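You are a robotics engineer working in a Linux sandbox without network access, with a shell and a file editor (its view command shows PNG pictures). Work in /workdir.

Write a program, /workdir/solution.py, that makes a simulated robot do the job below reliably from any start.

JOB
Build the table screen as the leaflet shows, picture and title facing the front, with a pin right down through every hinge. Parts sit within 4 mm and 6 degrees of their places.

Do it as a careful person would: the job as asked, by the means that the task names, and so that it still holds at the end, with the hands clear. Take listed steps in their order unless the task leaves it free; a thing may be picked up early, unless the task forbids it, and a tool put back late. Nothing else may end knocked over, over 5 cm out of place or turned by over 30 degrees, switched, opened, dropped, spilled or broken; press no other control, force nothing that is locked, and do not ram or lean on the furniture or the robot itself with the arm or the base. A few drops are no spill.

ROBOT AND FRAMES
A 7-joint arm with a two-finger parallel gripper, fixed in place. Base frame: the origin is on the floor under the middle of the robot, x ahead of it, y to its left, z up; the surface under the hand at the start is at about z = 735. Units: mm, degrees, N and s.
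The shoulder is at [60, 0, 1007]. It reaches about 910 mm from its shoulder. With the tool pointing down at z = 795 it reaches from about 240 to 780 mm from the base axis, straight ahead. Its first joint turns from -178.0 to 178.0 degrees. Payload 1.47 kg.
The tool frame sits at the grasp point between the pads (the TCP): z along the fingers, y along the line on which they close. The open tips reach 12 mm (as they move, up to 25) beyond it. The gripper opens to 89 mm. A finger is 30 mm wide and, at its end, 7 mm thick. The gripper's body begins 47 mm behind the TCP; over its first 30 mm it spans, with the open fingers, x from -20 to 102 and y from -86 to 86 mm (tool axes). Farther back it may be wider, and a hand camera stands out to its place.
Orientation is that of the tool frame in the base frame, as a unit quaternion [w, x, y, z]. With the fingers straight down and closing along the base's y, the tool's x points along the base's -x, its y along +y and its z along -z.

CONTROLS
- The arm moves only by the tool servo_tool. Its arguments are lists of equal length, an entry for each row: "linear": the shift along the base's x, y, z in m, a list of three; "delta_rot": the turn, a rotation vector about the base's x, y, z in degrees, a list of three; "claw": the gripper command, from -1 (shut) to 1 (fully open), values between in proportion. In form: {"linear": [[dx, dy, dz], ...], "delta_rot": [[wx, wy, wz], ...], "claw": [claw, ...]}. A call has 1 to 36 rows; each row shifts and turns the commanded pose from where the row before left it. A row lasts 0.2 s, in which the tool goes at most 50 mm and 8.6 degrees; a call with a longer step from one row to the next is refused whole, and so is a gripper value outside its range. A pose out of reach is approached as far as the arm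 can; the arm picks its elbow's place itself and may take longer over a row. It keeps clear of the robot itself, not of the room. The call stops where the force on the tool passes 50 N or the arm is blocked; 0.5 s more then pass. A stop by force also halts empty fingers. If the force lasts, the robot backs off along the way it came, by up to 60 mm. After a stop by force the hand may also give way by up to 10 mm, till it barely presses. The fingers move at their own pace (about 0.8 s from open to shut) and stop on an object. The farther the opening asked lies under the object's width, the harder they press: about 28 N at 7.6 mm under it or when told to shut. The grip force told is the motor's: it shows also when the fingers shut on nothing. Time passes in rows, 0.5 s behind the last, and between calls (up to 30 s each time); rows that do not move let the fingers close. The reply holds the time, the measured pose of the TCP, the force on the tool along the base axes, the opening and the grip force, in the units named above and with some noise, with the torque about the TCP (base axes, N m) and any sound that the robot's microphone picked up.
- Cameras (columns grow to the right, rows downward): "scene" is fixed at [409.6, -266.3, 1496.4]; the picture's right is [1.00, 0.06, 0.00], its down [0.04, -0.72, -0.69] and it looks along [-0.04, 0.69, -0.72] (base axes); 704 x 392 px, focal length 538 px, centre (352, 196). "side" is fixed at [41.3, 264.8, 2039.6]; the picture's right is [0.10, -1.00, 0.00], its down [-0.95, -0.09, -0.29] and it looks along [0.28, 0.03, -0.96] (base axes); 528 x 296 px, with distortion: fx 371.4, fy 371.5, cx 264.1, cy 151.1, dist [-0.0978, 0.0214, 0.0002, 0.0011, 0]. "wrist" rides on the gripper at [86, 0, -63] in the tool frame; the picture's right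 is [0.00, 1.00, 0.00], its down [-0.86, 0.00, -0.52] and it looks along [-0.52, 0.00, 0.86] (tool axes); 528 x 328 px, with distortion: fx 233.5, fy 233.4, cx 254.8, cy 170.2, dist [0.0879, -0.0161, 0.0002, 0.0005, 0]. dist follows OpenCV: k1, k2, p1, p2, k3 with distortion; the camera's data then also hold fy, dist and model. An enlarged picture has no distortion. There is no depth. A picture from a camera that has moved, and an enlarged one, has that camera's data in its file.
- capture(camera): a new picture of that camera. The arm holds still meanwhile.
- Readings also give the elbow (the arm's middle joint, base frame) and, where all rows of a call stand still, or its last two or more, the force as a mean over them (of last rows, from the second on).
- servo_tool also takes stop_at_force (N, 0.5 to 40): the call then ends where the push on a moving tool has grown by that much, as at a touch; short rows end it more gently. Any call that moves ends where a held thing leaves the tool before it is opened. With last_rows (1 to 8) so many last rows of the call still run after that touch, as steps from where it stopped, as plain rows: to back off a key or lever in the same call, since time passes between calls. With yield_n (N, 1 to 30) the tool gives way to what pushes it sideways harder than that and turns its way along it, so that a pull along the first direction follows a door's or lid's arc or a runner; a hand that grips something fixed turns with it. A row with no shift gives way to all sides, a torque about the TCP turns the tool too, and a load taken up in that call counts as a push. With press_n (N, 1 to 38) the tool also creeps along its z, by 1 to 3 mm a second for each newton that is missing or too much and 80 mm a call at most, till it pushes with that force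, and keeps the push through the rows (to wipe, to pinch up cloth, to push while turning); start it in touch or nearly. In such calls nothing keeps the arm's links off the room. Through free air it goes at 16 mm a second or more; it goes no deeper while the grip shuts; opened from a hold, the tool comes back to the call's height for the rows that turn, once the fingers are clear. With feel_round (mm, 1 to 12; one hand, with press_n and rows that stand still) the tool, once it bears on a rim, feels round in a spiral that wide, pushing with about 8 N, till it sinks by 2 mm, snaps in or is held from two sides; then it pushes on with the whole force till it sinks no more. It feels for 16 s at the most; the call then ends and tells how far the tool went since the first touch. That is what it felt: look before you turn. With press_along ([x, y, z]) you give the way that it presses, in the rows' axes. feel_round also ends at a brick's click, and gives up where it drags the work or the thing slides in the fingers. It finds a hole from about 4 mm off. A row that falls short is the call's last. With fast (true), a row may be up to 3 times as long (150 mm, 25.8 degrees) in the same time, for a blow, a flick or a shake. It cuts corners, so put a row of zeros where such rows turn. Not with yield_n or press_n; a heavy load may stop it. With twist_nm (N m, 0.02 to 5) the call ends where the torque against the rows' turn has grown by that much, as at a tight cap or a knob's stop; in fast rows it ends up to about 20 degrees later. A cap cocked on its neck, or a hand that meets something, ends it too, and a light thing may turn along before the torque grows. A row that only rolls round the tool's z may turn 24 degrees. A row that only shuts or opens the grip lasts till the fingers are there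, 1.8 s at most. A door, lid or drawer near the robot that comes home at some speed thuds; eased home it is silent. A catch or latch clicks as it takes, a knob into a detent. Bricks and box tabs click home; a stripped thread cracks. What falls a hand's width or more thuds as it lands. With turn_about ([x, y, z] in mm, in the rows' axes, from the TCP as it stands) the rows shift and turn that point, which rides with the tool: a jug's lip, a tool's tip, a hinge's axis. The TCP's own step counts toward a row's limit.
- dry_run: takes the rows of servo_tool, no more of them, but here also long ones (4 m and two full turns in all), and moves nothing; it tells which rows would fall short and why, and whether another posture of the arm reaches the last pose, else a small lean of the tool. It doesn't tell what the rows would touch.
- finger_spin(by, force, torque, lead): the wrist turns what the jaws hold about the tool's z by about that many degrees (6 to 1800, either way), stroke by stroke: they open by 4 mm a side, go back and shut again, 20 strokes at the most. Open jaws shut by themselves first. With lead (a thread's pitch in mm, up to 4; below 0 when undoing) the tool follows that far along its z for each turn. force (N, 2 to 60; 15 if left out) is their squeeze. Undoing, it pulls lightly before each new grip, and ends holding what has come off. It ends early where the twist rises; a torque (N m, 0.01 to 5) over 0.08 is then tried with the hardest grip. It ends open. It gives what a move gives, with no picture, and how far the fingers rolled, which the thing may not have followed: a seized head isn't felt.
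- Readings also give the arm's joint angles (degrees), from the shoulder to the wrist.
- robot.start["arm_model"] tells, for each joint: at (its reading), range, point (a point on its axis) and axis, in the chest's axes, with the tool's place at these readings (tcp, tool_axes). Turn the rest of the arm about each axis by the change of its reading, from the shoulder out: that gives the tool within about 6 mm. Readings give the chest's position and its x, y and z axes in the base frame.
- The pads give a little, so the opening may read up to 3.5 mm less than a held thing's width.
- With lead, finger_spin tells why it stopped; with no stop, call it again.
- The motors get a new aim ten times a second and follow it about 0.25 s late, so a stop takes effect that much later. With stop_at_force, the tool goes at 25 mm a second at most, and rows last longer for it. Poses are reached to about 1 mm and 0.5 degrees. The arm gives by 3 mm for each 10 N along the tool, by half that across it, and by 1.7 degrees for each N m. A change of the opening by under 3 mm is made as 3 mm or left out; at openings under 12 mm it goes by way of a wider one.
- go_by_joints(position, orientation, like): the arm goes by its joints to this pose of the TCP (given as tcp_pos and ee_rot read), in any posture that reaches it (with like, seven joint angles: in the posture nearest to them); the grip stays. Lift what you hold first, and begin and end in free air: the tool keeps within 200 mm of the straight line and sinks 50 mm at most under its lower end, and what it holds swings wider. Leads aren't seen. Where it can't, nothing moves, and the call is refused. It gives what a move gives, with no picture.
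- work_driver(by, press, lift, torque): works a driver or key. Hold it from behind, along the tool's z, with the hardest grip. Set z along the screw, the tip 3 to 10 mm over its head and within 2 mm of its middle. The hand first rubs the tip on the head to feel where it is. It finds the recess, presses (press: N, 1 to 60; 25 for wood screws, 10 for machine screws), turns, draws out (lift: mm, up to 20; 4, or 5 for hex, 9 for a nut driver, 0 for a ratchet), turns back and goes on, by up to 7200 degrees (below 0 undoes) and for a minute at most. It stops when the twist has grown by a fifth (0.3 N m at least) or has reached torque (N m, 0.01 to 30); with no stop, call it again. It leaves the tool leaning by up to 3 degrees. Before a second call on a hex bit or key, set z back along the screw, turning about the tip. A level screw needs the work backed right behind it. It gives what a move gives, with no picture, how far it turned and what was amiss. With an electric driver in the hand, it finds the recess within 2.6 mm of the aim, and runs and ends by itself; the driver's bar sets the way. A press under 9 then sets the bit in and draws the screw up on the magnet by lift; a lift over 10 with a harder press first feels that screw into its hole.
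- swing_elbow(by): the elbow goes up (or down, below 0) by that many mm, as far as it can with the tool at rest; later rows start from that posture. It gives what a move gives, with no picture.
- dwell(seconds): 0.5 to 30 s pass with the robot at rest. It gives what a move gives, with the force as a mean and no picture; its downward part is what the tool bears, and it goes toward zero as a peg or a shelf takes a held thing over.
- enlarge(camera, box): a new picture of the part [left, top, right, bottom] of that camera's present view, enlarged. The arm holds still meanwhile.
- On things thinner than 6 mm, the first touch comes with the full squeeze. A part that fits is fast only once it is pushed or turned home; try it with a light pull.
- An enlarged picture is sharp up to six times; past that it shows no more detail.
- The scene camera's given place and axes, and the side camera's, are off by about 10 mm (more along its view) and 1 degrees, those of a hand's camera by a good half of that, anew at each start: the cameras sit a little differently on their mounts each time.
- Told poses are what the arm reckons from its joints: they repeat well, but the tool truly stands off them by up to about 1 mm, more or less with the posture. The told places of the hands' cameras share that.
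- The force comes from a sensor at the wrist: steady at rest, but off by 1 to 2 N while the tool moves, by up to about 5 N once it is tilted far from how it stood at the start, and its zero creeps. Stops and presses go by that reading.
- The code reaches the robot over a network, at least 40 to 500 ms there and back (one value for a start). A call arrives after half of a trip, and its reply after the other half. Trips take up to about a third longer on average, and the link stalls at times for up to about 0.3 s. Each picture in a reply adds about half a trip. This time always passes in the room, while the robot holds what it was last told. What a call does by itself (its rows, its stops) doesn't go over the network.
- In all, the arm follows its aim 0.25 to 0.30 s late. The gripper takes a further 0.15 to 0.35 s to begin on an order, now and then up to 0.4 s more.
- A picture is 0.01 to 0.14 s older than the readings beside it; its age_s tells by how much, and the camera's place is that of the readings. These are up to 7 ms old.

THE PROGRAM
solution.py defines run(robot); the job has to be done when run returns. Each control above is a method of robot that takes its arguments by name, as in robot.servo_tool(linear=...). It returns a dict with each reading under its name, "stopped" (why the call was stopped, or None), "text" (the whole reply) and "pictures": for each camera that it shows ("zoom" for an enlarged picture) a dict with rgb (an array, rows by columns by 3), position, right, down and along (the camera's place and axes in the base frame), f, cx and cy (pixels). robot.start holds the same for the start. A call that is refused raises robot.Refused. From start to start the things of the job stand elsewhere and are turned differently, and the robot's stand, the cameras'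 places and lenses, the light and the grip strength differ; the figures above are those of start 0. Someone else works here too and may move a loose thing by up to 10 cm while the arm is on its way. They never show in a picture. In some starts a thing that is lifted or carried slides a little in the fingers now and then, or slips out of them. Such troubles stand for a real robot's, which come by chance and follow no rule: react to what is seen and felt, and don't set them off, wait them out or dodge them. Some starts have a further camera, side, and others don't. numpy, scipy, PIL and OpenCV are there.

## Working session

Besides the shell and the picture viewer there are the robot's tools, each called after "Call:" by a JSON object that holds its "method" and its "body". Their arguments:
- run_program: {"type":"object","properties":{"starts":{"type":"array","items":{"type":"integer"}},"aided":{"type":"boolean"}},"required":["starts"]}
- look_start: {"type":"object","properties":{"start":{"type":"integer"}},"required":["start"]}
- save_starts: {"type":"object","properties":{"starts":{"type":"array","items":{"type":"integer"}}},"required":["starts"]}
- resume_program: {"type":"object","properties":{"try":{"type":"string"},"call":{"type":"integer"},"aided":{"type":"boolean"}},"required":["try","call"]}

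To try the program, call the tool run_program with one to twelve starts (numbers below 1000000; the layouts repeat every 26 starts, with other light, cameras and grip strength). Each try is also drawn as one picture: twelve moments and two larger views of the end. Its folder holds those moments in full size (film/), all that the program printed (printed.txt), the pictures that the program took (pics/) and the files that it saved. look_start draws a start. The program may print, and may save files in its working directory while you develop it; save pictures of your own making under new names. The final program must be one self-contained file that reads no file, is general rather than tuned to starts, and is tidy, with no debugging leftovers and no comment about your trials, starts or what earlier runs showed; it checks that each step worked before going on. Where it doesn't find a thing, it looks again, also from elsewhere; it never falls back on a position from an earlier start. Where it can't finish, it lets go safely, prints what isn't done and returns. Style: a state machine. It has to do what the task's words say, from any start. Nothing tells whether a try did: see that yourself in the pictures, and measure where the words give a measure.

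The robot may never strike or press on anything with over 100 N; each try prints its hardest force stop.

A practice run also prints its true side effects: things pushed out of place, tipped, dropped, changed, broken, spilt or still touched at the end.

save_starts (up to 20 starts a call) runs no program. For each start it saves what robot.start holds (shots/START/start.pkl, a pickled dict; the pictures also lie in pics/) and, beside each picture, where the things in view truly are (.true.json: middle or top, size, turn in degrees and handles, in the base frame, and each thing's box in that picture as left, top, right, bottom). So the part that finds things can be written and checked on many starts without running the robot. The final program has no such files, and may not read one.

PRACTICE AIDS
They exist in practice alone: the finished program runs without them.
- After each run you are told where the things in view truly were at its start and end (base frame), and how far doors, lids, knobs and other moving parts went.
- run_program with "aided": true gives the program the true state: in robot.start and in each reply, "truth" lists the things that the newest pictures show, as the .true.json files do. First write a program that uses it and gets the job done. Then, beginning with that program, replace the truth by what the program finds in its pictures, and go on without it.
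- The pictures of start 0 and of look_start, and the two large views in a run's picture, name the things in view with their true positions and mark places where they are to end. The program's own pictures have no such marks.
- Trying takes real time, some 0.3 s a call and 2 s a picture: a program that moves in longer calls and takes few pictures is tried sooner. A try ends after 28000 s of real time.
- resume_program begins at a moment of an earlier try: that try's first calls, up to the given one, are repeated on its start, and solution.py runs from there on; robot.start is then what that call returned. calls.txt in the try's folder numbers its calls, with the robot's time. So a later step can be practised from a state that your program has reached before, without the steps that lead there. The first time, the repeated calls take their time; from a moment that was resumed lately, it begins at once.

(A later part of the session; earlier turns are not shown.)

```bash
cd /workdir && cat src/50_parts.py src/60_job.py; ls src; cat mk.py devhook.py ed.py summ.py see.py
```

```text
# ---------------------------------------------------------------- how each kind of part is handled

class Part:
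    """One step of the leaflet.  The class values say how that kind of part is found, held and put in."""

    def __init__(self, name, seat):
        self.name, self.seat = name, seat
        self.placed, self.tries = False, 0
        self.pose = self.grip = None    # where it was last seen; its pose in the tool's frame


class Leaf(Part):
    thickness, opening, foot, depth, clearance = 5.0, 30.0, 0.0, SOCKET_DEPTH, 25.0
    stands_at, yaws = 0.0, np.arange(0, 360, 15)
    sight, in_hand = -35.0, ((26, 0, 72), 46)
    leans = (0, -5, 5, -10, 10, -15, 15, -20, 20, -25, 25)
    vague, sure = (5, 5, 0, 0, 0, 8), 0.62
    free = (3, 3, 0.2, 3, 0.3, 3)
    loose, knocked = (0.15, 0.7, 4, 0.3, 0.1, 0.4), (3, 0.7, 4, 0.3, 3, 0.4)
    slides = np.arange(0, 28, 3)
    probes = ((0, 0), (0, 0), (2, 0), (-2, 0), (0, 1.8), (0, -1.8), (4, 0))

    def __init__(self, index):
        super().__init__(COLOURS[index] + " leaf", LEAF_SEATS[index])
        self.material = COLOURS[index]
        self.aside = np.array([7, -10 if index % 2 else 10, 0])     # away from its neighbour
        self.shape, self.held_shape = leaf_shape(self.material), held_leaf_shape(self.material)

    @staticmethod
    def grasp(lean):
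        return Pose((0, 0, LEAF_HEIGHT - 8), tool_axes(0, lean))


class Pin(Part):
    thickness, opening, foot, depth, clearance = 15.0, 32.0, PIN_SHAFT, PIN_SHAFT, 20.0
    stands_at, yaws = PIN_RACK_HEIGHT, (0,)
    sight, in_hand = 0.0, ((0, 0, -33), 48)
    leans = (0,)
    aside = np.zeros(3)
    vague, sure = (5, 5, 0, 0, 0, 0), 0.5
    free = (3, 3, 0.1, 0.01, 0.01, 0.01)
    loose = (1.5, 0.7, 4, 0.01, 0.01, 0.01)
    slides = (0, 3, 6, 9)
    probes = ((0, 0), (0, 0), (2.5, 0), (-2.5, 0), (5, 0), (-5, 0))
    material, shape, held_shape = "brass", PIN, PIN

    def __init__(self, index):
        super().__init__(f"pin {index + 1}", PIN_SEATS[index])
        self.index = index

    @staticmethod
    def grasp(lean):
        return Pose((0, 0, 26.5), tool_axes(0, lean))


class Title(Part):
    thickness, opening, foot, depth, clearance = 60.0, 76.0, 0.0, TITLE_SOCKET_DEPTH, 14.0
    stands_at, yaws = 0.0, np.arange(0, 360, 10)
    sight, in_hand = -60.0, ((0, 0, 12), 32)
    leans = (15,)
    aside = -6 * EY
    vague, sure = (10, 5, 0, 0, 0, 8), 0.65
    free = (3, 3, 0.2, 1, 0.2, 3)
    loose = (0.7, 0.7, 3, 0.5, 0.4, 0.4)
    slides = (0, 2.5, 5, 7.5, 10)
    probes = ((0, 0), (0, 0), (0, -1.3), (0, 1.3), (2, 0), (-2, 0), (0, -2.6), (0, 2.6))
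    material, shape, held_shape = ("brass", "grey"), TITLE, title_shape(held=True)

    def __init__(self):
        super().__init__("title plate", TITLE_SEAT)

    @staticmethod
    def grasp(lean):
        R = tool_axes(-90, lean)
        return Pose(14.5 * EZ - 20 * R[:, 2], R)
# ---------------------------------------------------------------- the job

TOUCH = 7.0         # N


class Job:
    """A state machine: each state is a method that returns the next one."""

    def __init__(self, robot):
        self.robot, self.arm = robot, Arm(robot)
        self.leaves = [Leaf(i) for i in range(6)]
        self.parts = self.leaves + [Pin(j) for j in range(5)] + [Title()]
        self.part = self.plinth = None
        self.views, self.surveys, self.troubles, self.inspections = [], 0, 0, 0

    def run(self):
        state = self.find_plinth
        while state:
            try:
                state = state()
            except (Trouble, self.robot.Refused) as trouble:
                self.troubles += 1
                print(f"{state.__name__}: {trouble}")
                state = self.give_up if self.troubles > 12 and state != self.give_up else self.recover if state != self.give_up else None
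        undone = [part.name for part in self.parts if not part.placed]
        print("Not done: " + ", ".join(undone) if undone else "The screen is built.")

    # ---- helpers

    def level(self, above_sockets):
        return self.plinth.p[2] + above_sockets

    @property
    def free_level(self):
        """At this height of the TCP the empty hand clears the parts."""
        return self.level(155)

    def carry_level(self, part):
        return self.level(130) + (self.arm.aim.R @ -part.grip.p)[2] + part.foot

    def view_from(self, point, yaw, lean, distance, radius, level=None):
        if self.arm.twisted:
            self.arm.untwist()
        self.arm.travel(self.arm.stance(point, yaw, lean, distance), level or self.free_level)
        return self.arm.look(point, radius)

    def holding(self):
        return self.part is not None and self.arm.opening == 0 and abs(self.arm.gap - self.part.thickness) < 3

    # ---- finding the plinth

    def slab_candidates(self, views):
        spots = grid(span(800, 12), span(800, 12), [SURFACE + 30])
        spots = spots[abs(np.hypot(*spots[:, :2].T) - 525) < 275]
        attitudes = [turn(yaw * EZ) for yaw in np.arange(0, 180, 7.5)]
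        found = []
        for view in views:
            pixels = view.project(spots)
            dark = view.read(view.map("shade"), pixels) * view.read(view.clear, pixels) > 0.3
            found += candidates(SLAB, [view], spots[dark], attitudes, 2, 100)
        return [pose for score, pose in sorted(found, key=lambda pair: -pair[0]) if score > 0.45][:4]

    def find_plinth(self):
        views = [View(picture, Camera(told_pose(picture))) for picture in self.robot.start["pictures"].values()]
        for bearing in (None, 0, 45, 90, -45, -90):
            if bearing is not None:
                spot = 520 * toward(bearing) + SURFACE * EZ
                views = [self.view_from(spot, bearing + 90, -15, 430, 400, HIGH)]
            for guess in self.slab_candidates(views):
                guess = guess.shifted(12 * EZ)
                if wrap(guess.yaw - heading(guess.p)) < 0:
                    guess = guess.nudged(np.r_[0, 0, 0, 0, 0, 180])
                view = self.view_from(guess.p, guess.yaw + 30, -10, 380, 190, HIGH)
                _, pose = max((settle(PLINTH, [view], guess.nudged(np.r_[0, 0, 0, 0, 0, flip]), (20, 20, 15, 0, 0, 5))
                               for flip in (0, 180)), key=lambda pair: pair[0])
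                agreement, pose = fit(PLINTH, [view], pose, (9, 9, 9, 1, 1, 2))
                if agreement > 0.6:
                    self.plinth = pose
                    return self.calibrate
        print("The plinth is nowhere to be seen.")
        return None

    def calibrate(self):
        sightings = []
        for x, yaw, lean, distance in ((0, 180, -25, 300), (0, 180, 10, 260), (-100, 150, 0, 240), (-90, 90, -25, 260),
                                       (90, 90, -25, 260), (100, 30, 0, 240), (0, 0, 10, 260), (0, 0, -25, 300),
                                       (-80, -25, 0, 240), (0, -40, 0, 400)):
            view = self.view_from(self.plinth((x, 0, 0)), self.plinth.yaw + yaw, lean, distance, 0.37 * distance)
            _, pose = settle(PLINTH, [view], self.plinth, (12, 12, 10, 0, 0, 1.5))
            agreement, pose = fit(PLINTH, [view], pose, (9, 9, 9, 1, 1, 2))
            if agreement > 0.6:
                sightings.append((view, pose))
        if len(sightings) < 7:
            raise Trouble("too few clear views of the plinth")
        agreement, self.plinth = calibrate(self.arm.camera, sightings)
        if agreement < 0.6:
            raise Trouble("the views of the plinth disagree")
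        return self.survey

    # ---- finding the parts

    def survey(self):
        """Takes pictures of the whole board; from other places each time that nothing came of it."""
        rounds = (((-290, -80, -110, 10), (-110, -130, -130, 10), (110, -130, -50, 10), (290, -80, -70, 10)),
                  ((280, -50, 0, -15), (90, -90, 30, -15), (-90, -90, 150, -15), (-280, -50, 180, -15)))
        self.arm.rise(self.free_level)
        self.arm.grip(FULL_GAP)
        self.views = [self.view_from(self.plinth((x, y, 10)), self.plinth.yaw + yaw, lean, 360, 160)
                      for x, y, yaw, lean in rounds[self.surveys % len(rounds)]]
        for part in self.parts:
            if part.placed:
                self.forget(part, part.pose)
        self.surveys += 1
        return self.choose

    def spots(self, material, height):
        """Places at that height over the board where the pictures show the material."""
        points = []
        for view in self.views:
            rows, columns = np.nonzero((view.map(material) > 0.5) & (view.clear > 0))
            points.append(view.on_level(np.c_[columns, rows], self.level(BOARD_LEVEL + height)))
        local = self.plinth.inverse()(np.vstack(points))
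        local = local[(abs(local[:, 0]) < 420) & (abs(local[:, 1] + 70) < 170)]
        cells = np.unique((local[:, :2] / 4).round(), axis=0) * 4
        return self.plinth(np.c_[cells, np.full(len(cells), BOARD_LEVEL + height)])

    def whereabouts(self, part):
        """Likely poses of the part in the last survey, the likeliest first."""
        spots = self.spots(part.material, part.stands_at + part.shape.middle[2])
        spots = spots[(abs(self.plinth.inverse()(spots)[:, :2]) > (175, 50)).any(1)]
        attitudes = [self.plinth.R @ turn(yaw * EZ) for yaw in part.yaws]
        found = candidates(part.shape, self.views, spots, attitudes, 8, max(20, part.shape.radius))
        return [pose for score, pose in found if score > 0.3]

    def examine(self, part, guess):
        """Looks at a standing part from close by.  Gives its pose, or None where it isn't there."""
        shape = part.shape
        for _ in range(3):
            view = self.view_from(guess(shape.middle), guess.yaw + part.sight, 0, 230, shape.radius + 20)
            results = []
            for flip in (0, 180)[:1 + shape.flat]:
                score, pose = settle(shape, [view], guess.nudged(np.r_[0, 0, 0, 0, 0, flip]), part.vague)
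                agreement, pose = fit(shape, [view], pose, part.free, (5, 2.5, 1.2, 0.8))
                results.append((score + agreement / 4, score, agreement, pose))
            _, score, agreement, pose = max(results, key=lambda result: result[0])
            if score < 0.5 or agreement < 0.35:
                return None
            if np.linalg.norm(pose.p - guess.p) < 12 and abs(wrap(pose.yaw - guess.yaw)) < 25 and agreement > part.sure:
                return pose
            guess = pose
        return None

    def choose(self):
        self.part = next((part for part in self.parts if not part.placed), None)
        if self.part is None:
            return self.inspect
        if self.part is self.parts[-1] and not self.surveys:
            return self.survey
        self.part.tries += 1
        if self.part.tries > 6:
            return self.give_up
        return self.align_hinge if isinstance(self.part, Pin) else self.locate

    def locate(self):
        part = self.part
        self.arm.rise(self.free_level)
        self.arm.grip(max(part.opening, 60))
        for guess in self.whereabouts(part)[:5]:
            part.pose = self.examine(part, guess)
            if part.pose:
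                return self.pick
            self.forget(part, guess)
        return self.survey

    def forget(self, part, pose):
        """Blots a part that is no longer there out of the survey."""
        for view in self.views:
            view.hide_shape(part.shape, pose)

    # ---- moving a part

    def pick(self):
        arm, part = self.arm, self.part
        upright, seat = Pose(part.pose.p, turn(part.pose.yaw * EZ)), self.plinth @ part.seat
        grasps = [part.grasp(lean) for lean in part.leans]
        grasp = next((g for g in grasps if all(in_reach((at @ g).shifted(45 * EZ)) for at in (upright, seat))), None)
        if grasp is None:
            raise Trouble(f"the {part.name} is out of reach")
        target = upright @ grasp
        arm.opening = part.opening
        arm.travel(target.shifted(45 * EZ), self.free_level, bound_for=seat.p)
        arm.move(target.shifted(45 * EZ))
        if arm.move(target, 3, TOUCH):
            raise Trouble(f"the fingers met something over the {part.name}")
        arm.grip(0)
        self.forget(part, part.pose)
        if not self.holding():
            raise Trouble(f"the fingers missed the {part.name}")
        part.grip, self.surveys = grasp.inverse(), 0
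        arm.move(target.shifted((part.foot + 20) * EZ), 10)
        return self.carry

    def hold_at(self, pose, step, touch=None):
        """Moves the held part to the pose.  Tells whether it met something."""
        met = self.arm.move(pose @ self.part.grip.inverse(), step, touch)
        if not self.holding():
            raise Trouble(f"the {self.part.name} slipped out")
        return met

    def hover(self, seat):
        return seat @ Pose(self.part.aside + (self.part.depth + self.part.clearance) * EZ)

    def carry(self):
        arm, part = self.arm, self.part
        hover = self.hover(self.plinth @ part.seat)
        target = hover @ part.grip.inverse()
        arm.rise(self.carry_level(part), 25)
        if isinstance(part, Title):
            arm.move(drawn_in(at_level(target, self.carry_level(part))), 30)
        else:
            arm.travel(target, self.carry_level(part), 30)
        self.hold_at(hover, 5, TOUCH)
        return self.insert

    def measure(self):
        """Sees how the part sits in the fingers, and gives its seat as seen from here."""
        arm, part = self.arm, self.part
        held = arm.pose @ part.grip
        view = arm.look(held(part.in_hand[0]), part.in_hand[1], fingers=False)
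        if not isinstance(part, Leaf):
            view.hide_fingers(arm.gap)
        pivot = part.grip.inverse()((0, 0, 10))
        agreement, pose = max((fit(part.held_shape, [view], held.shifted(-slide * EZ), part.loose, (2.5, 1.2, 0.6), pivot)
                               for slide in part.slides), key=lambda pair: pair[0] + 0.003 * pair[1].p[2])
        if agreement > 0.5:
            held, part.grip = pose, view.carrier.inverse() @ pose
        view.hide_fingers(arm.gap)
        view.hide_shape(part.shape, held)
        if isinstance(part, Pin):
            leaf = self.leaves[part.index + 1]
            agreement, pose = fit(leaf.shape, [view], leaf.pose, (1, 1, 0.05, 0.5, 0.05, 0.3), (2, 1, 0.6))
            return Pose((pose if agreement > 0.4 else leaf.pose)((-KNUCKLE_X, 0, LEAF_HEIGHT)), self.plinth.R)
        if isinstance(part, Title):
            return self.plinth @ part.seat
        for leaf in self.leaves:
            if leaf.placed:
                view.hide_shape(leaf.shape, leaf.pose)
        agreement, plinth = fit(PLINTH, [view], self.plinth, (1, 1, 0.05, 0.01, 0.01, 0.03), (2, 1, 0.8))
        return (plinth if agreement > 0.6 else self.plinth) @ part.seat

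    def insert(self):
        arm, part = self.arm, self.part
        for x, y in part.probes:
            seat = self.measure()
            way = ((part.aside * (1, 0, 0) + (x, y, part.depth + 6), 3), ((x, y, part.depth + 4), 2),
                   ((x, y, -3), 1.2 if part.depth < 20 else 2.5))
            for place, step in way:
                if self.hold_at(seat @ Pose(place), step, TOUCH):
                    break
            height = (arm.pose @ part.grip).p[2] - seat.p[2]
            if height < min(part.depth - 3.5, 6):
                return self.release
            arm.move(arm.aim.shifted(max(part.depth + 8 - height, 5) * EZ), 5)
            self.hold_at(self.hover(seat), 5, TOUCH)
        return self.give_up

    def release(self):
        arm, part = self.arm, self.part
        if isinstance(part, Leaf):
            arm.grip(13, 5)
        else:
            arm.grip(part.opening)
        arm.move(arm.aim.shifted(45 * EZ), 12)
        part.grip = None
        return self.check

    # ---- checking

    def seen_in_seat(self, part):
        """Looks at the part's seat.  Gives how far off the part is there, in mm, or None where it isn't there."""
        seat, shape = self.plinth @ part.seat, part.shape
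        self.arm.opening = max(part.opening, 60)
        view = self.view_from(seat(shape.middle), seat.yaw + part.sight, 0, 230, shape.radius + 20)
        spread = (1, 1, 1, 3, 0.5, 1) if shape.flat else (2, 2, 1, 0.01, 0.01, 0.01)
        starts = [seat.nudged(np.r_[0, 0, 0, lean, 0, 0]) for lean in ((0, -4.5, 4.5) if shape.flat else (0,))]
        agreement, part.pose = max((fit(shape, [view], start, spread) for start in starts), key=lambda pair: pair[0])
        if agreement < 0.45:
            return None
        return float(np.linalg.norm(part.pose(shape.middle) - seat(shape.middle)))

    def straighten(self, leaf):
        """A leaf has play in its socket; fingers that close round it without gripping set it upright."""
        arm = self.arm
        target = self.plinth @ leaf.seat @ leaf.grasp(0)
        arm.opening = 34
        arm.travel(target.shifted(45 * EZ), self.free_level)
        if not arm.move(target.shifted(12 * EZ), 3, TOUCH):
            arm.grip(8, 4)
            arm.grip(13, 4)
        arm.move(target.shifted(45 * EZ), 12)

    def stands_right(self, part):
        off = self.seen_in_seat(part)
        for _ in range(3):
            if not isinstance(part, Leaf) or off is None or part.pose.tilt < 1.5:
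                break
            self.straighten(part)
            off = self.seen_in_seat(part)
        return off is not None and off < 3

    def check(self):
        self.part.placed = self.stands_right(self.part)
        return self.choose if self.part.placed else self.survey

    def align_hinge(self):
        for leaf in self.leaves[self.part.index + bool(self.part.index):self.part.index + 2]:
            if not self.stands_right(leaf):
                leaf.placed = False
                return self.survey
        return self.locate

    def inspect(self):
        self.arm.travel(self.arm.stance(self.plinth((0, 0, 50)), self.plinth.yaw - 50, 10, 350), self.free_level)
        self.arm.look(self.plinth((0, 0, 50)), 150)
        return None

    # ---- when things go wrong

    def recover(self):
        if self.plinth is None or not self.views:
            self.arm.untwist()
            return self.find_plinth
        if self.holding():
            return self.carry
        self.arm.grip(max(self.arm.gap, 30))
        self.arm.untwist()
        return self.survey

    def give_up(self):
        self.arm.rise(self.free_level + 80)
        return None


def run(robot):
    Job(robot).run()
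10_geometry.py
20_shapes.py
30_vision.py
40_arm.py
50_parts.py
60_job.py
import sys,dev
dev.build('solution.py',open('devhook.py').read()+''.join(open(f).read() for f in sys.argv[2:]) if sys.argv[1]=='dev' else '')
compile(open('solution.py').read(),'s','exec')


# ======== development hooks ========
import pickle as _pk, sys as _sys, traceback as _tb
np.set_printoptions(precision=1, suppress=True, linewidth=220)
_D = dict(pics=[], fits=[], truth=None, t=0, job=None)
_notes = []
def _n(*a): _notes.append('%6.1f ' % _D['t'] + ' '.join(str(x) for x in a))
class _Proxy:
    def __init__(s, r): s._r = r; s.start = r.start; s.Refused = r.Refused
    def __getattr__(s, name):
        f = getattr(s._r, name)
        def g(**kw):
            r = f(**kw); _D['t'] = r.get('t', _D['t'])
            if r.get('truth') is not None and r.get('pictures'): _D['truth'] = r['truth']
            if r.get('pictures'): _D['lastpic'] = list(r['pictures'].values())[0]
            std = ('t','tcp_pos','ee_rot','contact_force','moment','finger_gap','gripper_force','joint angles','elbow',"joints allow a turn about the tool's z of",'chest position','chest axes')
            extra = [l[:150] for l in r['text'].split('\n') if l.split(':')[0] not in std and 'mean' not in l and 'changed by as much' not in l and not r.get('pictures')]
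            if extra: _n('   TEXT', extra, r.get('joint angles'))
            return r
        return g
def _wrap(cls, name, after):
    f = getattr(cls, name)
    def g(self, *a, **k):
        r = f(self, *a, **k); after(self, r, *a, **k); return r
    g.__name__ = name; setattr(cls, name, g)
def _rel(a, b): d = a.inverse() @ b; return np.r_[d.p, turn_vector(d.R)]
def _ps(p): return (p.p, p.R)
def _look(arm, v, *a, **k):
    j = _D['job']; p = dict(_D['lastpic']); p['rgb'] = cv2.imencode('.png', p['rgb'])[1]
    v.id = len(_D['pics'])
    _D['pics'].append(dict(pic=p, carrier=_ps(v.carrier), gap=arm.gap, t=_D['t'], truth=_D['truth'], tag=_sys._getframe(2).f_code.co_name.replace('view_from', _sys._getframe(3).f_code.co_name) + ' ' + (j.part.name if j.part else ''), fits=[]))
_wrap(Arm, 'look', _look)
_fit0, _settle0 = fit, settle
def fit(shape, views, pose, *a, **k):
    q, p = _fit0(shape, views, pose, *a, **k)
    for v in views:
        if hasattr(v, 'id'): _D['pics'][v.id]['fits'].append((q, _ps(p), [(c.points, c.signal, c.facing) for c in shape.pieces]))
    _D['fits'].append('%.2f' % q); return q, p
def settle(*a, **k):
    q, p = _settle0(*a, **k); _D['fits'].append('s%.2f' % q); return q, p
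def _q(): s = ' '.join(_D['fits'][-24:]); _D['fits'] = []; return '#%d [%s]' % (len(_D['pics']) - 1, s)
def _tr(j, part, pose):
    T = [t for t in _D['truth'] or [] if t['name'].split()[0] in (part.name.split()[0], 'hinge' if part.name[:3] == 'pin' else '')]
    if not T or pose is None: return ''
    c = {'purple': (4.5, 0, 56), 'red': (-4.5, 0, 56), 'pin': (0, 0, -32), 'title': (0, 0, 12.4)}.get(part.name.split()[0], (0, 0, 56))
    t = min(T, key=lambda t: np.linalg.norm(pose(c) - t['centre'])); return 'TRUE %s tilt %s' % (pose.inverse()(t['centre']) - c, t.get('tilt'))
_wrap(Job, 'find_plinth', lambda j, r: _n('plinth', _q(), j.plinth and j.plinth.p))
_wrap(Job, 'calibrate', lambda j, r: _n('cal', _q(), j.plinth.p, round(j.plinth.yaw, 2), 'he', _rel(j.arm.told_mount, j.arm.camera.mount)))
_wrap(Job, 'survey', lambda j, r: _n('survey', _q()))
_wrap(Job, 'examine', lambda j, r, part, guess, *a, **k: _n('examine', part.name, _q(), j.plinth.inverse()(guess.p), r and _rel(j.plinth, r), _tr(j, part, r)))
_wrap(Job, 'pick', lambda j, r: _D.update(grip0=j.part.grip))
_wrap(Job, 'measure', lambda j, r, *a, **k: _n('   measure', _q(), 'slid', _rel(_D['grip0'], j.part.grip), 'seat', _rel(j.plinth @ j.part.seat, r)[:3], _tr(j, j.part, j.arm.pose @ j.part.grip)))
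_wrap(Job, 'hold_at', lambda j, r, pose, *a, **k: r and _n('   touch at', _rel(j.plinth @ j.part.seat, j.arm.pose @ j.part.grip)[:3]))
_wrap(Job, 'seen_in_seat', lambda j, r, part, *a, **k: _n('   seen', part.name, _q(), r and round(r, 1), _rel(j.plinth @ part.seat, part.pose), _tr(j, part, part.pose)))
_wrap(Job, 'straighten', lambda j, r, leaf: _n('   STRAIGHTENED', leaf.name))
_wrap(Arm, 'untwist', lambda a, r: _n('UNTWIST', a.joints))
_cand0 = candidates
def candidates(shape, *a):
    r = _cand0(shape, *a); _D['fits'].append('c' + ','.join('%.2f' % s for s, p in r)); return r
_print = print
def print(*a): _n('PRINT', *a); _print(*a)
def run(robot):
    j = _D['job'] = Job(_Proxy(robot))
    try: j.run()
    except Exception: _n(_tb.format_exc()); raise
    finally:
        open('notes.txt', 'w').write('\n'.join(_notes) + '\n'); c = j.arm.camera
        _pk.dump(dict(pics=_D['pics'], mount=_ps(c.mount), grey=c.grey, plinth=j.plinth and _ps(j.plinth)), open('log.pkl', 'wb'))
def sub(f,a,b,n=1):
    s=open(f).read(); assert a in s,(f,a[:60]); open(f,'w').write(s.replace(a,b) if n==0 else s.replace(a,b,n))
def between(f,a,b,new):
    s=open(f).read(); i=s.index(a); j=s.index(b,i+1) if b else len(s); open(f,'w').write(s[:i]+new+s[j:])
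G,SH,V,A,P,J=['src/'+x for x in ('10_geometry.py','20_shapes.py','30_vision.py','40_arm.py','50_parts.py','60_job.py')]
import sys,glob,re,numpy as np
np.set_printoptions(precision=2,suppress=True,linewidth=200)
arr=lambda s:np.array([float(x) for x in s.split()])
S={}
for d in sorted(sum([glob.glob('runs/'+a+'*') for a in sys.argv[1:]],[])):
    try: L=open(d+'/notes.txt').read().split('\n')
    except: continue
    print('==',d); part=''; last=''
    for l in L:
        A=re.findall(r'\[([-0-9. e+]*)\]',re.sub(r'#\d+ \[[^\]]*\]','',l)); show=False; w=l.split()
        if len(w)<2: continue
        k=w[1]
        try:
            if k=='examine': part=w[2]; show='None' in l; kind='leaf' if w[3]=='leaf' else part
            if k=='examine' and 'TRUE' in l: S.setdefault('exam '+kind,[]).append(arr(A[-1]))
            if k=='measure':
                sl=arr(A[0]); show=abs(sl).max()>2 or last=='measure'; S.setdefault('slid '+kind+('R' if part=='red' else ''),[]).append(np.r_[sl,arr(A[1])])
                if 'TRUE' in l: S.setdefault('held '+kind+('R' if part=='red' else ''),[]).append(arr(A[-1]))
            if k=='touch': show=abs(arr(A[0])[2])>2.5; S.setdefault('touch '+kind,[]).append(arr(A[0]))
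            if k=='seen': show='None' in l or float(re.search(r'\] (\S+) \[',l).group(1))>2
            if k=='cal': S.setdefault('yaw',[]).append([float(re.search(r'\] (\S+) he',l).group(1))])
        except Exception as e: show=True
        if k not in('examine','measure','touch','seen','cal','plinth') and not(k=='survey' and not part) and 'is built' not in l: show=True
        if k!='touch': last=k
        if show: print(re.sub(r'\s+',' ',re.sub(r'(#\d+) \[[^\]]*\]',r'\1',l) if k!='examine' else l)[:210])
if '-s' in sys.argv:
    for k,r in S.items(): r=np.array(r); print(k,len(r),np.median(r,0),'sd',1.48*np.median(abs(r-np.median(r,0)),0))
from off import *
def load2(run):
    D=pickle.load(open(glob.glob('runs/'+run+'*')[0]+'/log.pkl' if not run.startswith('runs') else run+'/log.pkl','rb')); cam=Camera(Pose(*D['mount'])); cam.grey=D['grey']
    def view(i,fingers=True):
        l=D['pics'][i]; p=dict(l['pic']); p['rgb']=cv2.imdecode(p['rgb'],1); v=View(p,cam,Pose(*l['carrier']))
        if fingers: v.hide_fingers(l['gap'])
        return v
    return D,view,D['plinth'] and Pose(*D['plinth'])
if __name__=='__main__':
    D,view,pl=load2(sys.argv[1]); ims=[]; sc=float(sys.argv[4]) if len(sys.argv)>4 else 1
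    for i in eval(sys.argv[2]):
        l=D['pics'][i]; best={}
        for q,p,pcs in l['fits']:
            k=len(pcs),pcs[0][0].sum()
            if q>best.get(k,(-1,))[0]: best[k]=(q,Shape([Piece(*c) for c in pcs],[],EZ,1),Pose(*p))
        ims.append(draw(view(i,False),[b[1:] for b in best.values()] if len(sys.argv)<6 else [],sc,f"{i} {l['tag']}",mask=False))
    mont(ims,'tmp/a.png',int(sys.argv[3]))
```

```bash
cd /workdir && python3 mk.py dev && cat dev.py off.py x_drop.py && ls runs | tail -30
```

```text
import glob,pickle,sys,os,time
import numpy as np, cv2
from mont import mont
def build(out='solution.py',extra=''):
    s='\n\n'.join(open(f).read().rstrip('\n')+'\n' for f in sorted(glob.glob('/workdir/src/*.py')))
    if out: open(out,'w').write(s+extra)
    return s
def lib():
    import types
    m=types.ModuleType('sol'); sys.modules['sol']=m
    open('/workdir/tmp/sol_built.py','w').write(build(None))
    exec(compile(build(None),'/workdir/tmp/sol_built.py','exec'),m.__dict__); return m
import pickle,glob,time,sys,numpy as np,cv2
import dev
from mont import mont
S=dev.lib(); from sol import *
def load(run):
    D=pickle.load(open(run+'/log.pkl','rb')); st=D['start']; q=st['ee_rot']
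    tool=Pose(st['tcp_pos'],Rotation.from_quat([*q[1:],q[0]]).as_matrix()); told=tool.inverse()@told_pose(st['pictures']['wrist'])
    cam=Camera(told)
    def view(l):
        v=View(l['pic'],cam,Pose(l['tcp'],told_pose(l['pic']).R@told.R.T)); v.hide_fingers(l['gap']); return v
    return D,cam,view
def draw(v,items,sc=1,txt='',reach=0.8,mask=True):
    im=cv2.resize(np.clip(v.rgb[:,:,::-1]-5,0,255).astype(np.uint8),None,fx=sc,fy=sc,interpolation=cv2.INTER_CUBIC)
    if mask:
        for c in cv2.findContours(1-v.clear,cv2.RETR_LIST,cv2.CHAIN_APPROX_SIMPLE)[0]: cv2.polylines(im,[(c*sc).astype(np.int32)],True,(255,128,0),1)
    for shape,pose in items:
        for pc in shape.pieces:
            if pc.facing is not None and unit(pose.inverse()(v.pose.p)-pc.points.mean(0))@pc.facing<0.08: continue
            for u in v.project(pose(outline(pc,pose,v)[0])): cv2.circle(im,tuple(int(x) for x in np.clip((u+0.5)*sc,-9,9999)),0,(0,0,255),-1)
        e=find_edges(shape,pose,v,reach)
        for u,m in zip(e.pixels,e.misses(pose)): cv2.circle(im,tuple(int(x) for x in (u+0.5)*sc),1 if sc>1.2 else 0,(0,255,0) if abs(m)<1.5 else (255,0,255),-1)
    cv2.putText(im,txt,(4,14),0,0.5,(0,255,255),1); return im
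RUNS=sorted(glob.glob('runs/009_*')+glob.glob('runs/010_*'))
def true_plinth(D):
    T=D['start']['truth']; B=turn(-45*EZ)
    est=[np.array(t['centre'][:2])-(B@[x,y,0])[:2] for n,x,y in (('title',125,-110),('blue',-330,-10),('teal',335,-10),('green',-245,80),('orange',-250,-95),('purple',254.6,-95),('red',240.4,80)) for t in T if t['name'].startswith(n)]
    return Pose(np.r_[np.mean(est,0),777]+B@[0,55,0],B)

def calibrated(run):
    D,cam,view=load(run); c=pickle.load(open('tmp/cal2.pkl','rb'))[run]; cam.mount=Pose(c[0],c[1]); cam.grey=c[2]
    return D,cam,view,Pose(c[3],c[4]),true_plinth(D)
POS=dict(purple=(250,-95),blue=(-330,-10),teal=(335,-10),green=(-245,80),orange=(-250,-95),red=(245,80))
def rel(a,b): d=a.inverse()@b; return np.r_[d.p,turn_vector(d.R)]
np.set_printoptions(precision=1,suppress=True,linewidth=200)

def run(robot):
    j = _D['job'] = Job(_Proxy(robot)); arm = j.arm
    rng = np.random.default_rng(int(abs(robot.start['tcp_pos'][0]) * 10))
    try:
        j.find_plinth(); j.calibrate(); j.survey()
        homes = {}
        for part in j.parts[:6] + j.parts[6:9] + j.parts[11:]:
            j.part = part
            if part is j.parts[11]: j.surveys = 0; j.survey()
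            if j.locate() != j.pick: continue
            homes[part.name] = _ps(part.pose)
            try:
                j.pick()
                tgt = j.hover(j.plinth @ part.seat) @ part.grip.inverse(); lv = j.carry_level(part)
                f = rng.choice([0, rng.uniform(0.1, 0.9)], p=[0.3, 0.7])
                if f == 0: arm.move(arm.aim.shifted(np.r_[rng.normal(0, 4, 2), rng.uniform(10, 80)]))
                else:
                    arm.rise(lv); a = arm.aim
                    arm.move(drawn_in(at_level(Pose(a.p + f * (tgt.p - a.p), a.R), lv)))
                at = j.plinth.inverse()((arm.pose @ part.grip).p)
                arm.grip(80, 8)
                T = j.robot.capture(camera='scene')['truth']
                _n('DROP', part.name, at)
                arm.rise(j.free_level + 30)
            except Trouble as e: _n('trouble', e)
        j.surveys = 0; j.part = None
        j.survey(); j.survey()
        T = {tuple(t['centre']): t for p in _D['pics'][-8:] for t in p['truth']}
        for t in T.values():
            if not any(k in t['name'] for k in ('screen leaf', 'pin', 'title')) or 'leaflet' in t['name']: continue
            c = np.array(t['centre']); _n('LIES', j.plinth.inverse()(c), t)
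            if t.get('tilt', 0) > 10 and c[2] > 700:
                for dy in (-50, 50):
                    try: j.view_from(c, heading(c - SHOULDER) + dy, -10, 260, 85)
                    except Trouble as e: _n('trouble', e)
                    _D['pics'][-1]['thing'] = t
    finally:
        open('notes.txt', 'w').write('\n'.join(_notes) + '\n'); c = j.arm.camera
        _pk.dump(dict(pics=_D['pics'], homes=homes, mount=_ps(c.mount), grey=c.grey, plinth=j.plinth and _ps(j.plinth)), open('log.pkl', 'wb'))
012_start4
012_start5
012_start6
012_start8
012_start9
013_start10
014_start10
014_start13
014_start14
014_start9
015_start27
015_start28
015_start29
015_start30
015_start31
015_start32
015_start33
015_start36
015_start37
015_start38
015_start39
015_start41
016_start33
017_start33
018_start33
019_start33
020_start0
020_start2
020_start5
020_start8
```

Call:
{"method": "run_program", "body": {"starts": [37,33,63,64], "aided": true}}

```text
start 37: the program ran to its end; ended at 649 s after 305 calls; force stops 0; side effects: none; picture: runs/021_start37/film.png
truly, at the start (base frame, mm): purple screen leaf middle [599.0, 165.0, 803.0], turned -45.0 degrees; blue screen leaf middle [245.0, 639.0, 803.0], turned -45.0 degrees; teal screen leaf middle [716.0, 168.0, 803.0], turned -45.0 degrees; green screen leaf middle [369.0, 642.0, 803.0], turned -45.0 degrees; orange screen leaf middle [242.0, 522.0, 803.0], turned -45.0 degrees; red screen leaf middle [712.0, 299.0, 803.0], turned -45.0 degrees; hinge pin middle [303.0, 428.0, 797.0], turned -45.0 degrees; hinge pin middle [330.0, 401.0, 797.0], turned -45.0 degrees; hinge pin middle [357.0, 374.0, 797.0], turned -45.0 degrees; hinge pin middle [384.0, 347.0, 797.0], turned -45.0 degrees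; hinge pin middle [411.0, 320.0, 797.0], turned -45.0 degrees; title plate middle [496.0, 246.0, 759.0], turned -45.0 degrees
truly, at the end (base frame, mm): purple screen leaf middle [445.0, 545.0, 821.0], turned -70.0 degrees; blue screen leaf middle [480.0, 514.0, 821.0], turned -20.0 degrees; teal screen leaf middle [515.0, 478.0, 821.0], turned -71.0 degrees; green screen leaf middle [551.0, 442.0, 821.0], turned -20.0 degrees; orange screen leaf middle [587.0, 406.0, 821.0], turned -69.0 degrees; red screen leaf middle [619.0, 371.0, 821.0], turned -20.0 degrees; hinge pin middle [454.0, 523.0, 845.0], turned -55.0 degrees; hinge pin middle [597.0, 379.0, 845.0], turned -45.0 degrees; hinge pin middle [525.0, 451.0, 845.0], turned -46.0 degrees; hinge pin middle [578.0, 432.0, 845.0], turned -45.0 degrees; hinge pin middle [506.0, 504.0, 845.0], turned -44.0 degrees; title plate middle [502.0, 428.0, 777.0], turned -45.0 degrees; screen board middle [486.0, 412.0, 782.0], turned -45.0 degrees; slate plinth middle [525.0, 451.0, 762.0], turned -45.0 degrees; screen leaflet middle [719.0, 614.0, 868.0], turned -43.0 degrees
The screen is built.

start 33: the program ran to its end; ended at 664 s after 314 calls; force stops 0; side effects: none; picture: runs/021_start33/film.png
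truly, at the start (base frame, mm): purple screen leaf middle [563.0, 130.0, 803.0], turned -45.0 degrees; blue screen leaf middle [210.0, 603.0, 803.0], turned -45.0 degrees; teal screen leaf middle [680.0, 133.0, 803.0], turned -45.0 degrees; green screen leaf middle [334.0, 607.0, 803.0], turned -45.0 degrees; orange screen leaf middle [206.0, 486.0, 803.0], turned -45.0 degrees; red screen leaf middle [677.0, 263.0, 803.0], turned -45.0 degrees; hinge pin middle [268.0, 392.0, 797.0], turned -45.0 degrees; hinge pin middle [295.0, 366.0, 797.0], turned -45.0 degrees; hinge pin middle [322.0, 339.0, 797.0], turned -45.0 degrees; hinge pin middle [349.0, 312.0, 797.0], turned -45.0 degrees; hinge pin middle [375.0, 285.0, 797.0], turned -45.0 degrees; title plate middle [461.0, 211.0, 759.0], turned -45.0 degrees; screen board middle [450.0, 377.0, 782.0], turned -45.0 degrees; slate plinth middle [489.0, 416.0, 762.0], turned -45.0 degrees; screen leaflet middle [639.0, 591.0, 868.0], turned -41.0 degrees
truly, at the end (base frame, mm): purple screen leaf middle [410.0, 510.0, 821.0], turned -70.0 degrees; blue screen leaf middle [444.0, 478.0, 821.0], turned -19.0 degrees; teal screen leaf middle [480.0, 442.0, 821.0], turned -70.0 degrees; green screen leaf middle [516.0, 406.0, 821.0], turned -19.0 degrees; orange screen leaf middle [551.0, 370.0, 821.0], turned -70.0 degrees; red screen leaf middle [583.0, 336.0, 821.0], turned -20.0 degrees; hinge pin middle [471.0, 469.0, 845.0], turned -44.0 degrees; hinge pin middle [418.0, 487.0, 845.0], turned -54.0 degrees; hinge pin middle [542.0, 397.0, 845.0], turned -44.0 degrees; hinge pin middle [562.0, 345.0, 845.0], turned -51.0 degrees; hinge pin middle [490.0, 415.0, 845.0], turned -44.0 degrees; title plate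 middle [466.0, 393.0, 777.0], turned -45.0 degrees; screen board middle [450.0, 377.0, 782.0], turned -45.0 degrees; slate plinth middle [489.0, 416.0, 762.0], turned -45.0 degrees; screen leaflet middle [639.0, 591.0, 868.0], turned -41.0 degrees
The screen is built.

start 63: the program ran to its end; ended at 622 s after 304 calls; force stops 0; side effects: none; picture: runs/021_start63/film.png
truly, at the start (base frame, mm): purple screen leaf middle [599.0, 165.0, 803.0], turned -45.0 degrees; blue screen leaf middle [245.0, 639.0, 803.0], turned -45.0 degrees; teal screen leaf middle [716.0, 168.0, 803.0], turned -45.0 degrees; green screen leaf middle [369.0, 642.0, 803.0], turned -45.0 degrees; orange screen leaf middle [242.0, 522.0, 803.0], turned -45.0 degrees; red screen leaf middle [712.0, 299.0, 803.0], turned -45.0 degrees; hinge pin middle [303.0, 428.0, 797.0], turned -45.0 degrees; hinge pin middle [330.0, 401.0, 797.0], turned -45.0 degrees; hinge pin middle [357.0, 374.0, 797.0], turned -45.0 degrees; hinge pin middle [384.0, 347.0, 797.0], turned -45.0 degrees; hinge pin middle [411.0, 320.0, 797.0], turned -45.0 degrees; title plate middle [496.0, 246.0, 759.0], turned -45.0 degrees
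truly, at the end (base frame, mm): purple screen leaf middle [445.0, 545.0, 821.0], turned -70.0 degrees; blue screen leaf middle [479.0, 514.0, 821.0], turned -20.0 degrees; teal screen leaf middle [515.0, 478.0, 821.0], turned -70.0 degrees; green screen leaf middle [551.0, 442.0, 821.0], turned -19.0 degrees; orange screen leaf middle [587.0, 405.0, 821.0], turned -70.0 degrees; red screen leaf middle [619.0, 372.0, 821.0], turned -20.0 degrees; hinge pin middle [453.0, 524.0, 845.0], turned -47.0 degrees; hinge pin middle [597.0, 380.0, 845.0], turned -51.0 degrees; hinge pin middle [577.0, 432.0, 845.0], turned -37.0 degrees; hinge pin middle [506.0, 504.0, 845.0], turned -48.0 degrees; hinge pin middle [525.0, 451.0, 845.0], turned -45.0 degrees; title plate middle [501.0, 428.0, 777.0], turned -45.0 degrees; screen board middle [486.0, 412.0, 782.0], turned -45.0 degrees; slate plinth middle [525.0, 451.0, 762.0], turned -45.0 degrees; screen leaflet middle [719.0, 614.0, 868.0], turned -43.0 degrees
The screen is built.

start 64: the program ran to its end; ended at 688 s after 296 calls; force stops 0; side effects: none; picture: runs/021_start64/film.png
truly, at the start (base frame, mm): purple screen leaf middle [563.0, 130.0, 803.0], turned -45.0 degrees; blue screen leaf middle [210.0, 603.0, 803.0], turned -45.0 degrees; teal screen leaf middle [680.0, 133.0, 803.0], turned -45.0 degrees; green screen leaf middle [334.0, 607.0, 803.0], turned -45.0 degrees; orange screen leaf middle [206.0, 486.0, 803.0], turned -45.0 degrees; red screen leaf middle [677.0, 263.0, 803.0], turned -45.0 degrees; hinge pin middle [268.0, 392.0, 797.0], turned -45.0 degrees; hinge pin middle [295.0, 366.0, 797.0], turned -45.0 degrees; hinge pin middle [322.0, 339.0, 797.0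], turned -45.0 degrees; hinge pin middle [349.0, 312.0, 797.0], turned -45.0 degrees; hinge pin middle [375.0, 285.0, 797.0], turned -45.0 degrees; title plate middle [461.0, 211.0, 759.0], turned -45.0 degrees; screen board middle [450.0, 377.0, 782.0], turned -45.0 degrees; slate plinth middle [489.0, 416.0, 762.0], turned -45.0 degrees; screen leaflet middle [637.0, 626.0, 868.0], turned -39.0 degrees
truly, at the end (base frame, mm): purple screen leaf middle [410.0, 510.0, 821.0], turned -69.0 degrees; blue screen leaf middle [444.0, 478.0, 821.0], turned -20.0 degrees; teal screen leaf middle [480.0, 443.0, 821.0], turned -70.0 degrees; green screen leaf middle [516.0, 406.0, 821.0], turned -20.0 degrees; orange screen leaf middle [552.0, 370.0, 821.0], turned -69.0 degrees; red screen leaf middle [584.0, 336.0, 821.0], turned -20.0 degrees; hinge pin middle [471.0, 469.0, 845.0], turned -44.0 degrees; hinge pin middle [542.0, 397.0, 845.0], turned -44.0 degrees; hinge pin middle [562.0, 344.0, 845.0], turned -45.0 degrees; hinge pin middle [490.0, 416.0, 845.0], turned -44.0 degrees; hinge pin middle [418.0, 488.0, 845.0], turned -45.0 degrees; title plate middle [466.0, 393.0, 777.0], turned -45.0 degrees; slate plinth middle [489.0, 416.0, 762.0], turned -45.0 degrees; screen board middle [450.0, 377.0, 782.0], turned -45.0 degrees; screen leaflet middle [637.0, 626.0, 868.0], turned -39.0 degrees
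The screen is built.
```

```bash
cd /workdir && python3 summ.py 021 -s; grep -h LIES runs/020_start0/notes.txt | cut -c1-400 | head -12
```

```text
== runs/021_start33
 34.0 UNTWIST [40.9, -11.6, 5.0, 113.2, 0.9, 78.4, 87.5]
 129.3 STRAIGHTENED purple leaf
 258.6 touch at [ 0.3 -0.1 3.6]
 295.6 measure #29 slid [ 0.4 -0.4 -4.3 -0. -0.2 -0.1] seat [-0. 0. 0.] TRUE [0.3 0.1 0.6] tilt 0
 362.7 examine pin 1 #36 [c0.60,0.56,0.56,0.54,0.53,0.48,0.47,0.46 s0.00 0.00] [ -0. -60. 52.] None 
 531.9 examine pin 5 #53 [c0.48,0.47,0.46,0.42,0.42,0.39,0.39,0.36 s0.02 0.24] [-112. -56. 52.] None 
 535.0 examine pin 5 #54 [s0.00 0.00] [112. -56. 52.] None 
 589.3 UNTWIST [83.5, -11.4, 2.0, 113.0, 0.3, 78.6, -90.4]
 605.7 survey #61
 616.8 examine title plate #62 [c0.81,0.79,0.65,0.43,0.43,0.42,0.42,0.39 s0.09 0.00 s0.02 0.00] [332. 100. -30.] None 
== runs/021_start37
 4.2 UNTWIST [5.8, -11.6, -5.5, 113.1, -1.0, 78.5, -89.0]
 435.6 STRAIGHTENED green leaf
 591.9 survey #58
 603.1 examine title plate #59 [c0.86,0.79,0.64,0.52,0.45,0.44,0.43,0.43 s0.00 0.00 s0.00 0.00] [328. 100. -30.] None 
 632.6 measure #61 slid [-0.1 0.7 1.1 2.5 -0.1 -0. ] seat [0. 0. 0.] TRUE [-0.7 0.9 -0.4] tilt 0
== runs/021_start63
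 32.1 UNTWIST [33.7, -11.6, 3.8, 113.2, 0.5, 78.3, 69.5]
 58.7 UNTWIST [79.8, -11.6, 2.1, 113.1, 0.4, 78.5, -90.4]
 313.4 measure #31 slid [ 0.2 -0.4 -2.3 -0.3 -0.1 0. ] seat [ 0.1 -0.5 -0. ] TRUE [0.9 0.7 2.9] tilt 0
 459.3 examine pin 4 #47 [c0.60,0.55,0.55,0.49,0.45,0.43,0.41,0.40 s0.00 0.03] [ -4. -60. 52.] None 
 500.2 examine pin 5 #52 [c0.59,0.55,0.49,0.45,0.43,0.41,0.40,0.38 s0.00 0.00] [ 4. -64. 52.] None 
 565.4 survey #59
 576.5 examine title plate #60 [c0.87,0.75,0.63,0.44,0.44,0.44,0.43,0.41 s0.00 0.00 s0.00 0.00] [328. 100. -30.] None 
 605.5 measure #62 slid [ 0.1 0.1 0.3 2.2 -0.2 0.1] seat [0. 0. 0.] TRUE [0.4 0.2 0.1] tilt 0
== runs/021_start64
 623.7 survey #57
 636.6 examine title plate #58 [c0.86,0.79,0.70,0.53,0.46,0.46,0.45,0.43 s0.10 0.00 s0.04 0.00] [328. 100. -30.] None 
 669.0 measure #60 slid [-0. 0.4 0.2 2.3 -0. 0.2] seat [0. 0. 0.] TRUE [-0.9 0.5 -0.3] tilt 0
yaw 4 [-44.99] sd [0.05]
exam leaf 24 [-0.1  0.5  0.3] sd [0.52 0.3  0.22]
slid leaf 20 [ 0.3  -0.1  -0.5   0.05 -0.1   0.    0.1   0.    0.  ] sd [0.15 0.3  0.44 0.22 0.15 0.07 0.3  0.15 0.  ]
held leaf 20 [-0.2  0.3  0.9] sd [0.59 0.59 0.89]
touch leaf 1 [ 0.3 -0.1  3.6] sd [0. 0. 0.]
slid leafR 4 [ 0.25 -0.3  -1.5   0.   -0.15 -0.05  0.1  -0.4   0.  ] sd [0.07 0.22 0.59 0.   0.07 0.07 0.07 0.22 0.  ]
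held leafR 4 [0.25 0.5  1.2 ] sd [0.96 0.15 1.04]
exam pin 20 [0.25 0.3  0.35] sd [0.44 0.37 0.3 ]
slid pin 20 [-0.55  0.   -0.7  -0.1   0.    0.    0.1   0.05 -0.05] sd [0.3  0.3  0.3  0.15 0.15 0.   0.3  0.37 0.3 ]
held pin 20 [0.8  0.05 1.  ] sd [0.15 0.52 0.59]
exam title 4 [ 0.3   0.05 -0.05] sd [0.3 0.3 0.3]
slid title 4 [-0.05  0.25  0.6   2.25 -0.1   0.05  0.    0.    0.  ] sd [0.15 0.3  0.52 0.22 0.07 0.07 0.   0.   0.  ]
held title 4 [-0.25  0.4  -0.3 ] sd [0.81 0.22 0.07]
touch title 2 [-0.05  0.45  0.55] sd [0.07 0.22 0.22]
 390.8 LIES [-113.9  -19.6   15.9] {'name': 'purple screen leaf', 'centre': [395.0, 482.0, 793.0], 'size': [55.0, 8.0, 112.0], 'yaw': -144.0, 'tilt': 90, 'foot_top_z': [765.0, 820.0]}
 401.7 LIES [-162.7  -20.3   89.9] {'name': 'blue screen leaf', 'centre': [360.0, 516.0, 867.0], 'size': [64.0, 8.0, 112.0], 'yaw': -45.0, 'tilt': 0, 'foot_top_z': [811.0, 923.0]}
 401.7 LIES [264.4 -48.4  25.9] {'name': 'teal screen leaf', 'centre': [642.0, 194.0, 803.0], 'size': [64.0, 8.0, 112.0], 'yaw': -45.0, 'tilt': 0, 'foot_top_z': [747.0, 859.0]}
 401.7 LIES [-4.4  8.  55.9] {'name': 'green screen leaf', 'centre': [492.0, 424.0, 833.0], 'size': [64.0, 8.0, 112.0], 'yaw': -45.0, 'tilt': 0, 'foot_top_z': [777.0, 889.0]}
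 401.7 LIES [37.4 -5.4 43.9] {'name': 'orange screen leaf', 'centre': [512.0, 385.0, 821.0], 'size': [64.0, 8.0, 112.0], 'yaw': -45.0, 'tilt': 0, 'foot_top_z': [765.0, 877.0]}
 401.7 LIES [157.6 -64.7 -13.1] {'name': 'red screen leaf', 'centre': [555.0, 258.0, 764.0], 'size': [55.0, 8.0, 112.0], 'yaw': -41.0, 'tilt': 104, 'foot_top_z': [745.0, 782.0]}
 412.2 LIES [-140.8 -172.3   19.9] {'name': 'hinge pin', 'centre': [268.0, 393.0, 797.0], 'size': [15.0, 15.0, 92.0], 'yaw': -44.0, 'tilt': 0, 'foot_top_z': [751.0, 842.0]}
 412.2 LIES [-102.6 -172.3   19.9] {'name': 'hinge pin', 'centre': [295.0, 366.0, 797.0], 'size': [15.0, 15.0, 92.0], 'yaw': -45.0, 'tilt': 0, 'foot_top_z': [751.0, 842.0]}
 412.2 LIES [-64.4 -94.5 -25.1] {'name': 'hinge pin', 'centre': [377.0, 394.0, 752.0], 'size': [15.0, 15.0, 92.0], 'yaw': -49.0, 'tilt': 85, 'foot_top_z': [738.0, 766.0]}
 420.9 LIES [  -9.9 -451.6 -726.1] {'name': 'hinge pin', 'centre': [163.0, 103.0, 51.0], 'size': [15.0, 15.0, 92.0], 'yaw': 132.0, 'tilt': 85, 'foot_top_z': [37.0, 65.0]}
 420.9 LIES [  11.3 -173.    19.9] {'name': 'hinge pin', 'centre': [375.0, 285.0, 797.0], 'size': [15.0, 15.0, 92.0], 'yaw': -45.0, 'tilt': 0, 'foot_top_z': [751.0, 842.0]}
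 420.9 LIES [  62.2 -117.8  -28.1] {'name': 'title plate', 'centre': [450.0, 288.0, 749.0], 'size': [60.0, 4.0, 25.0], 'yaw': -45.0, 'tilt': 90, 'foot_top_z': [747.0, 751.0]}
```

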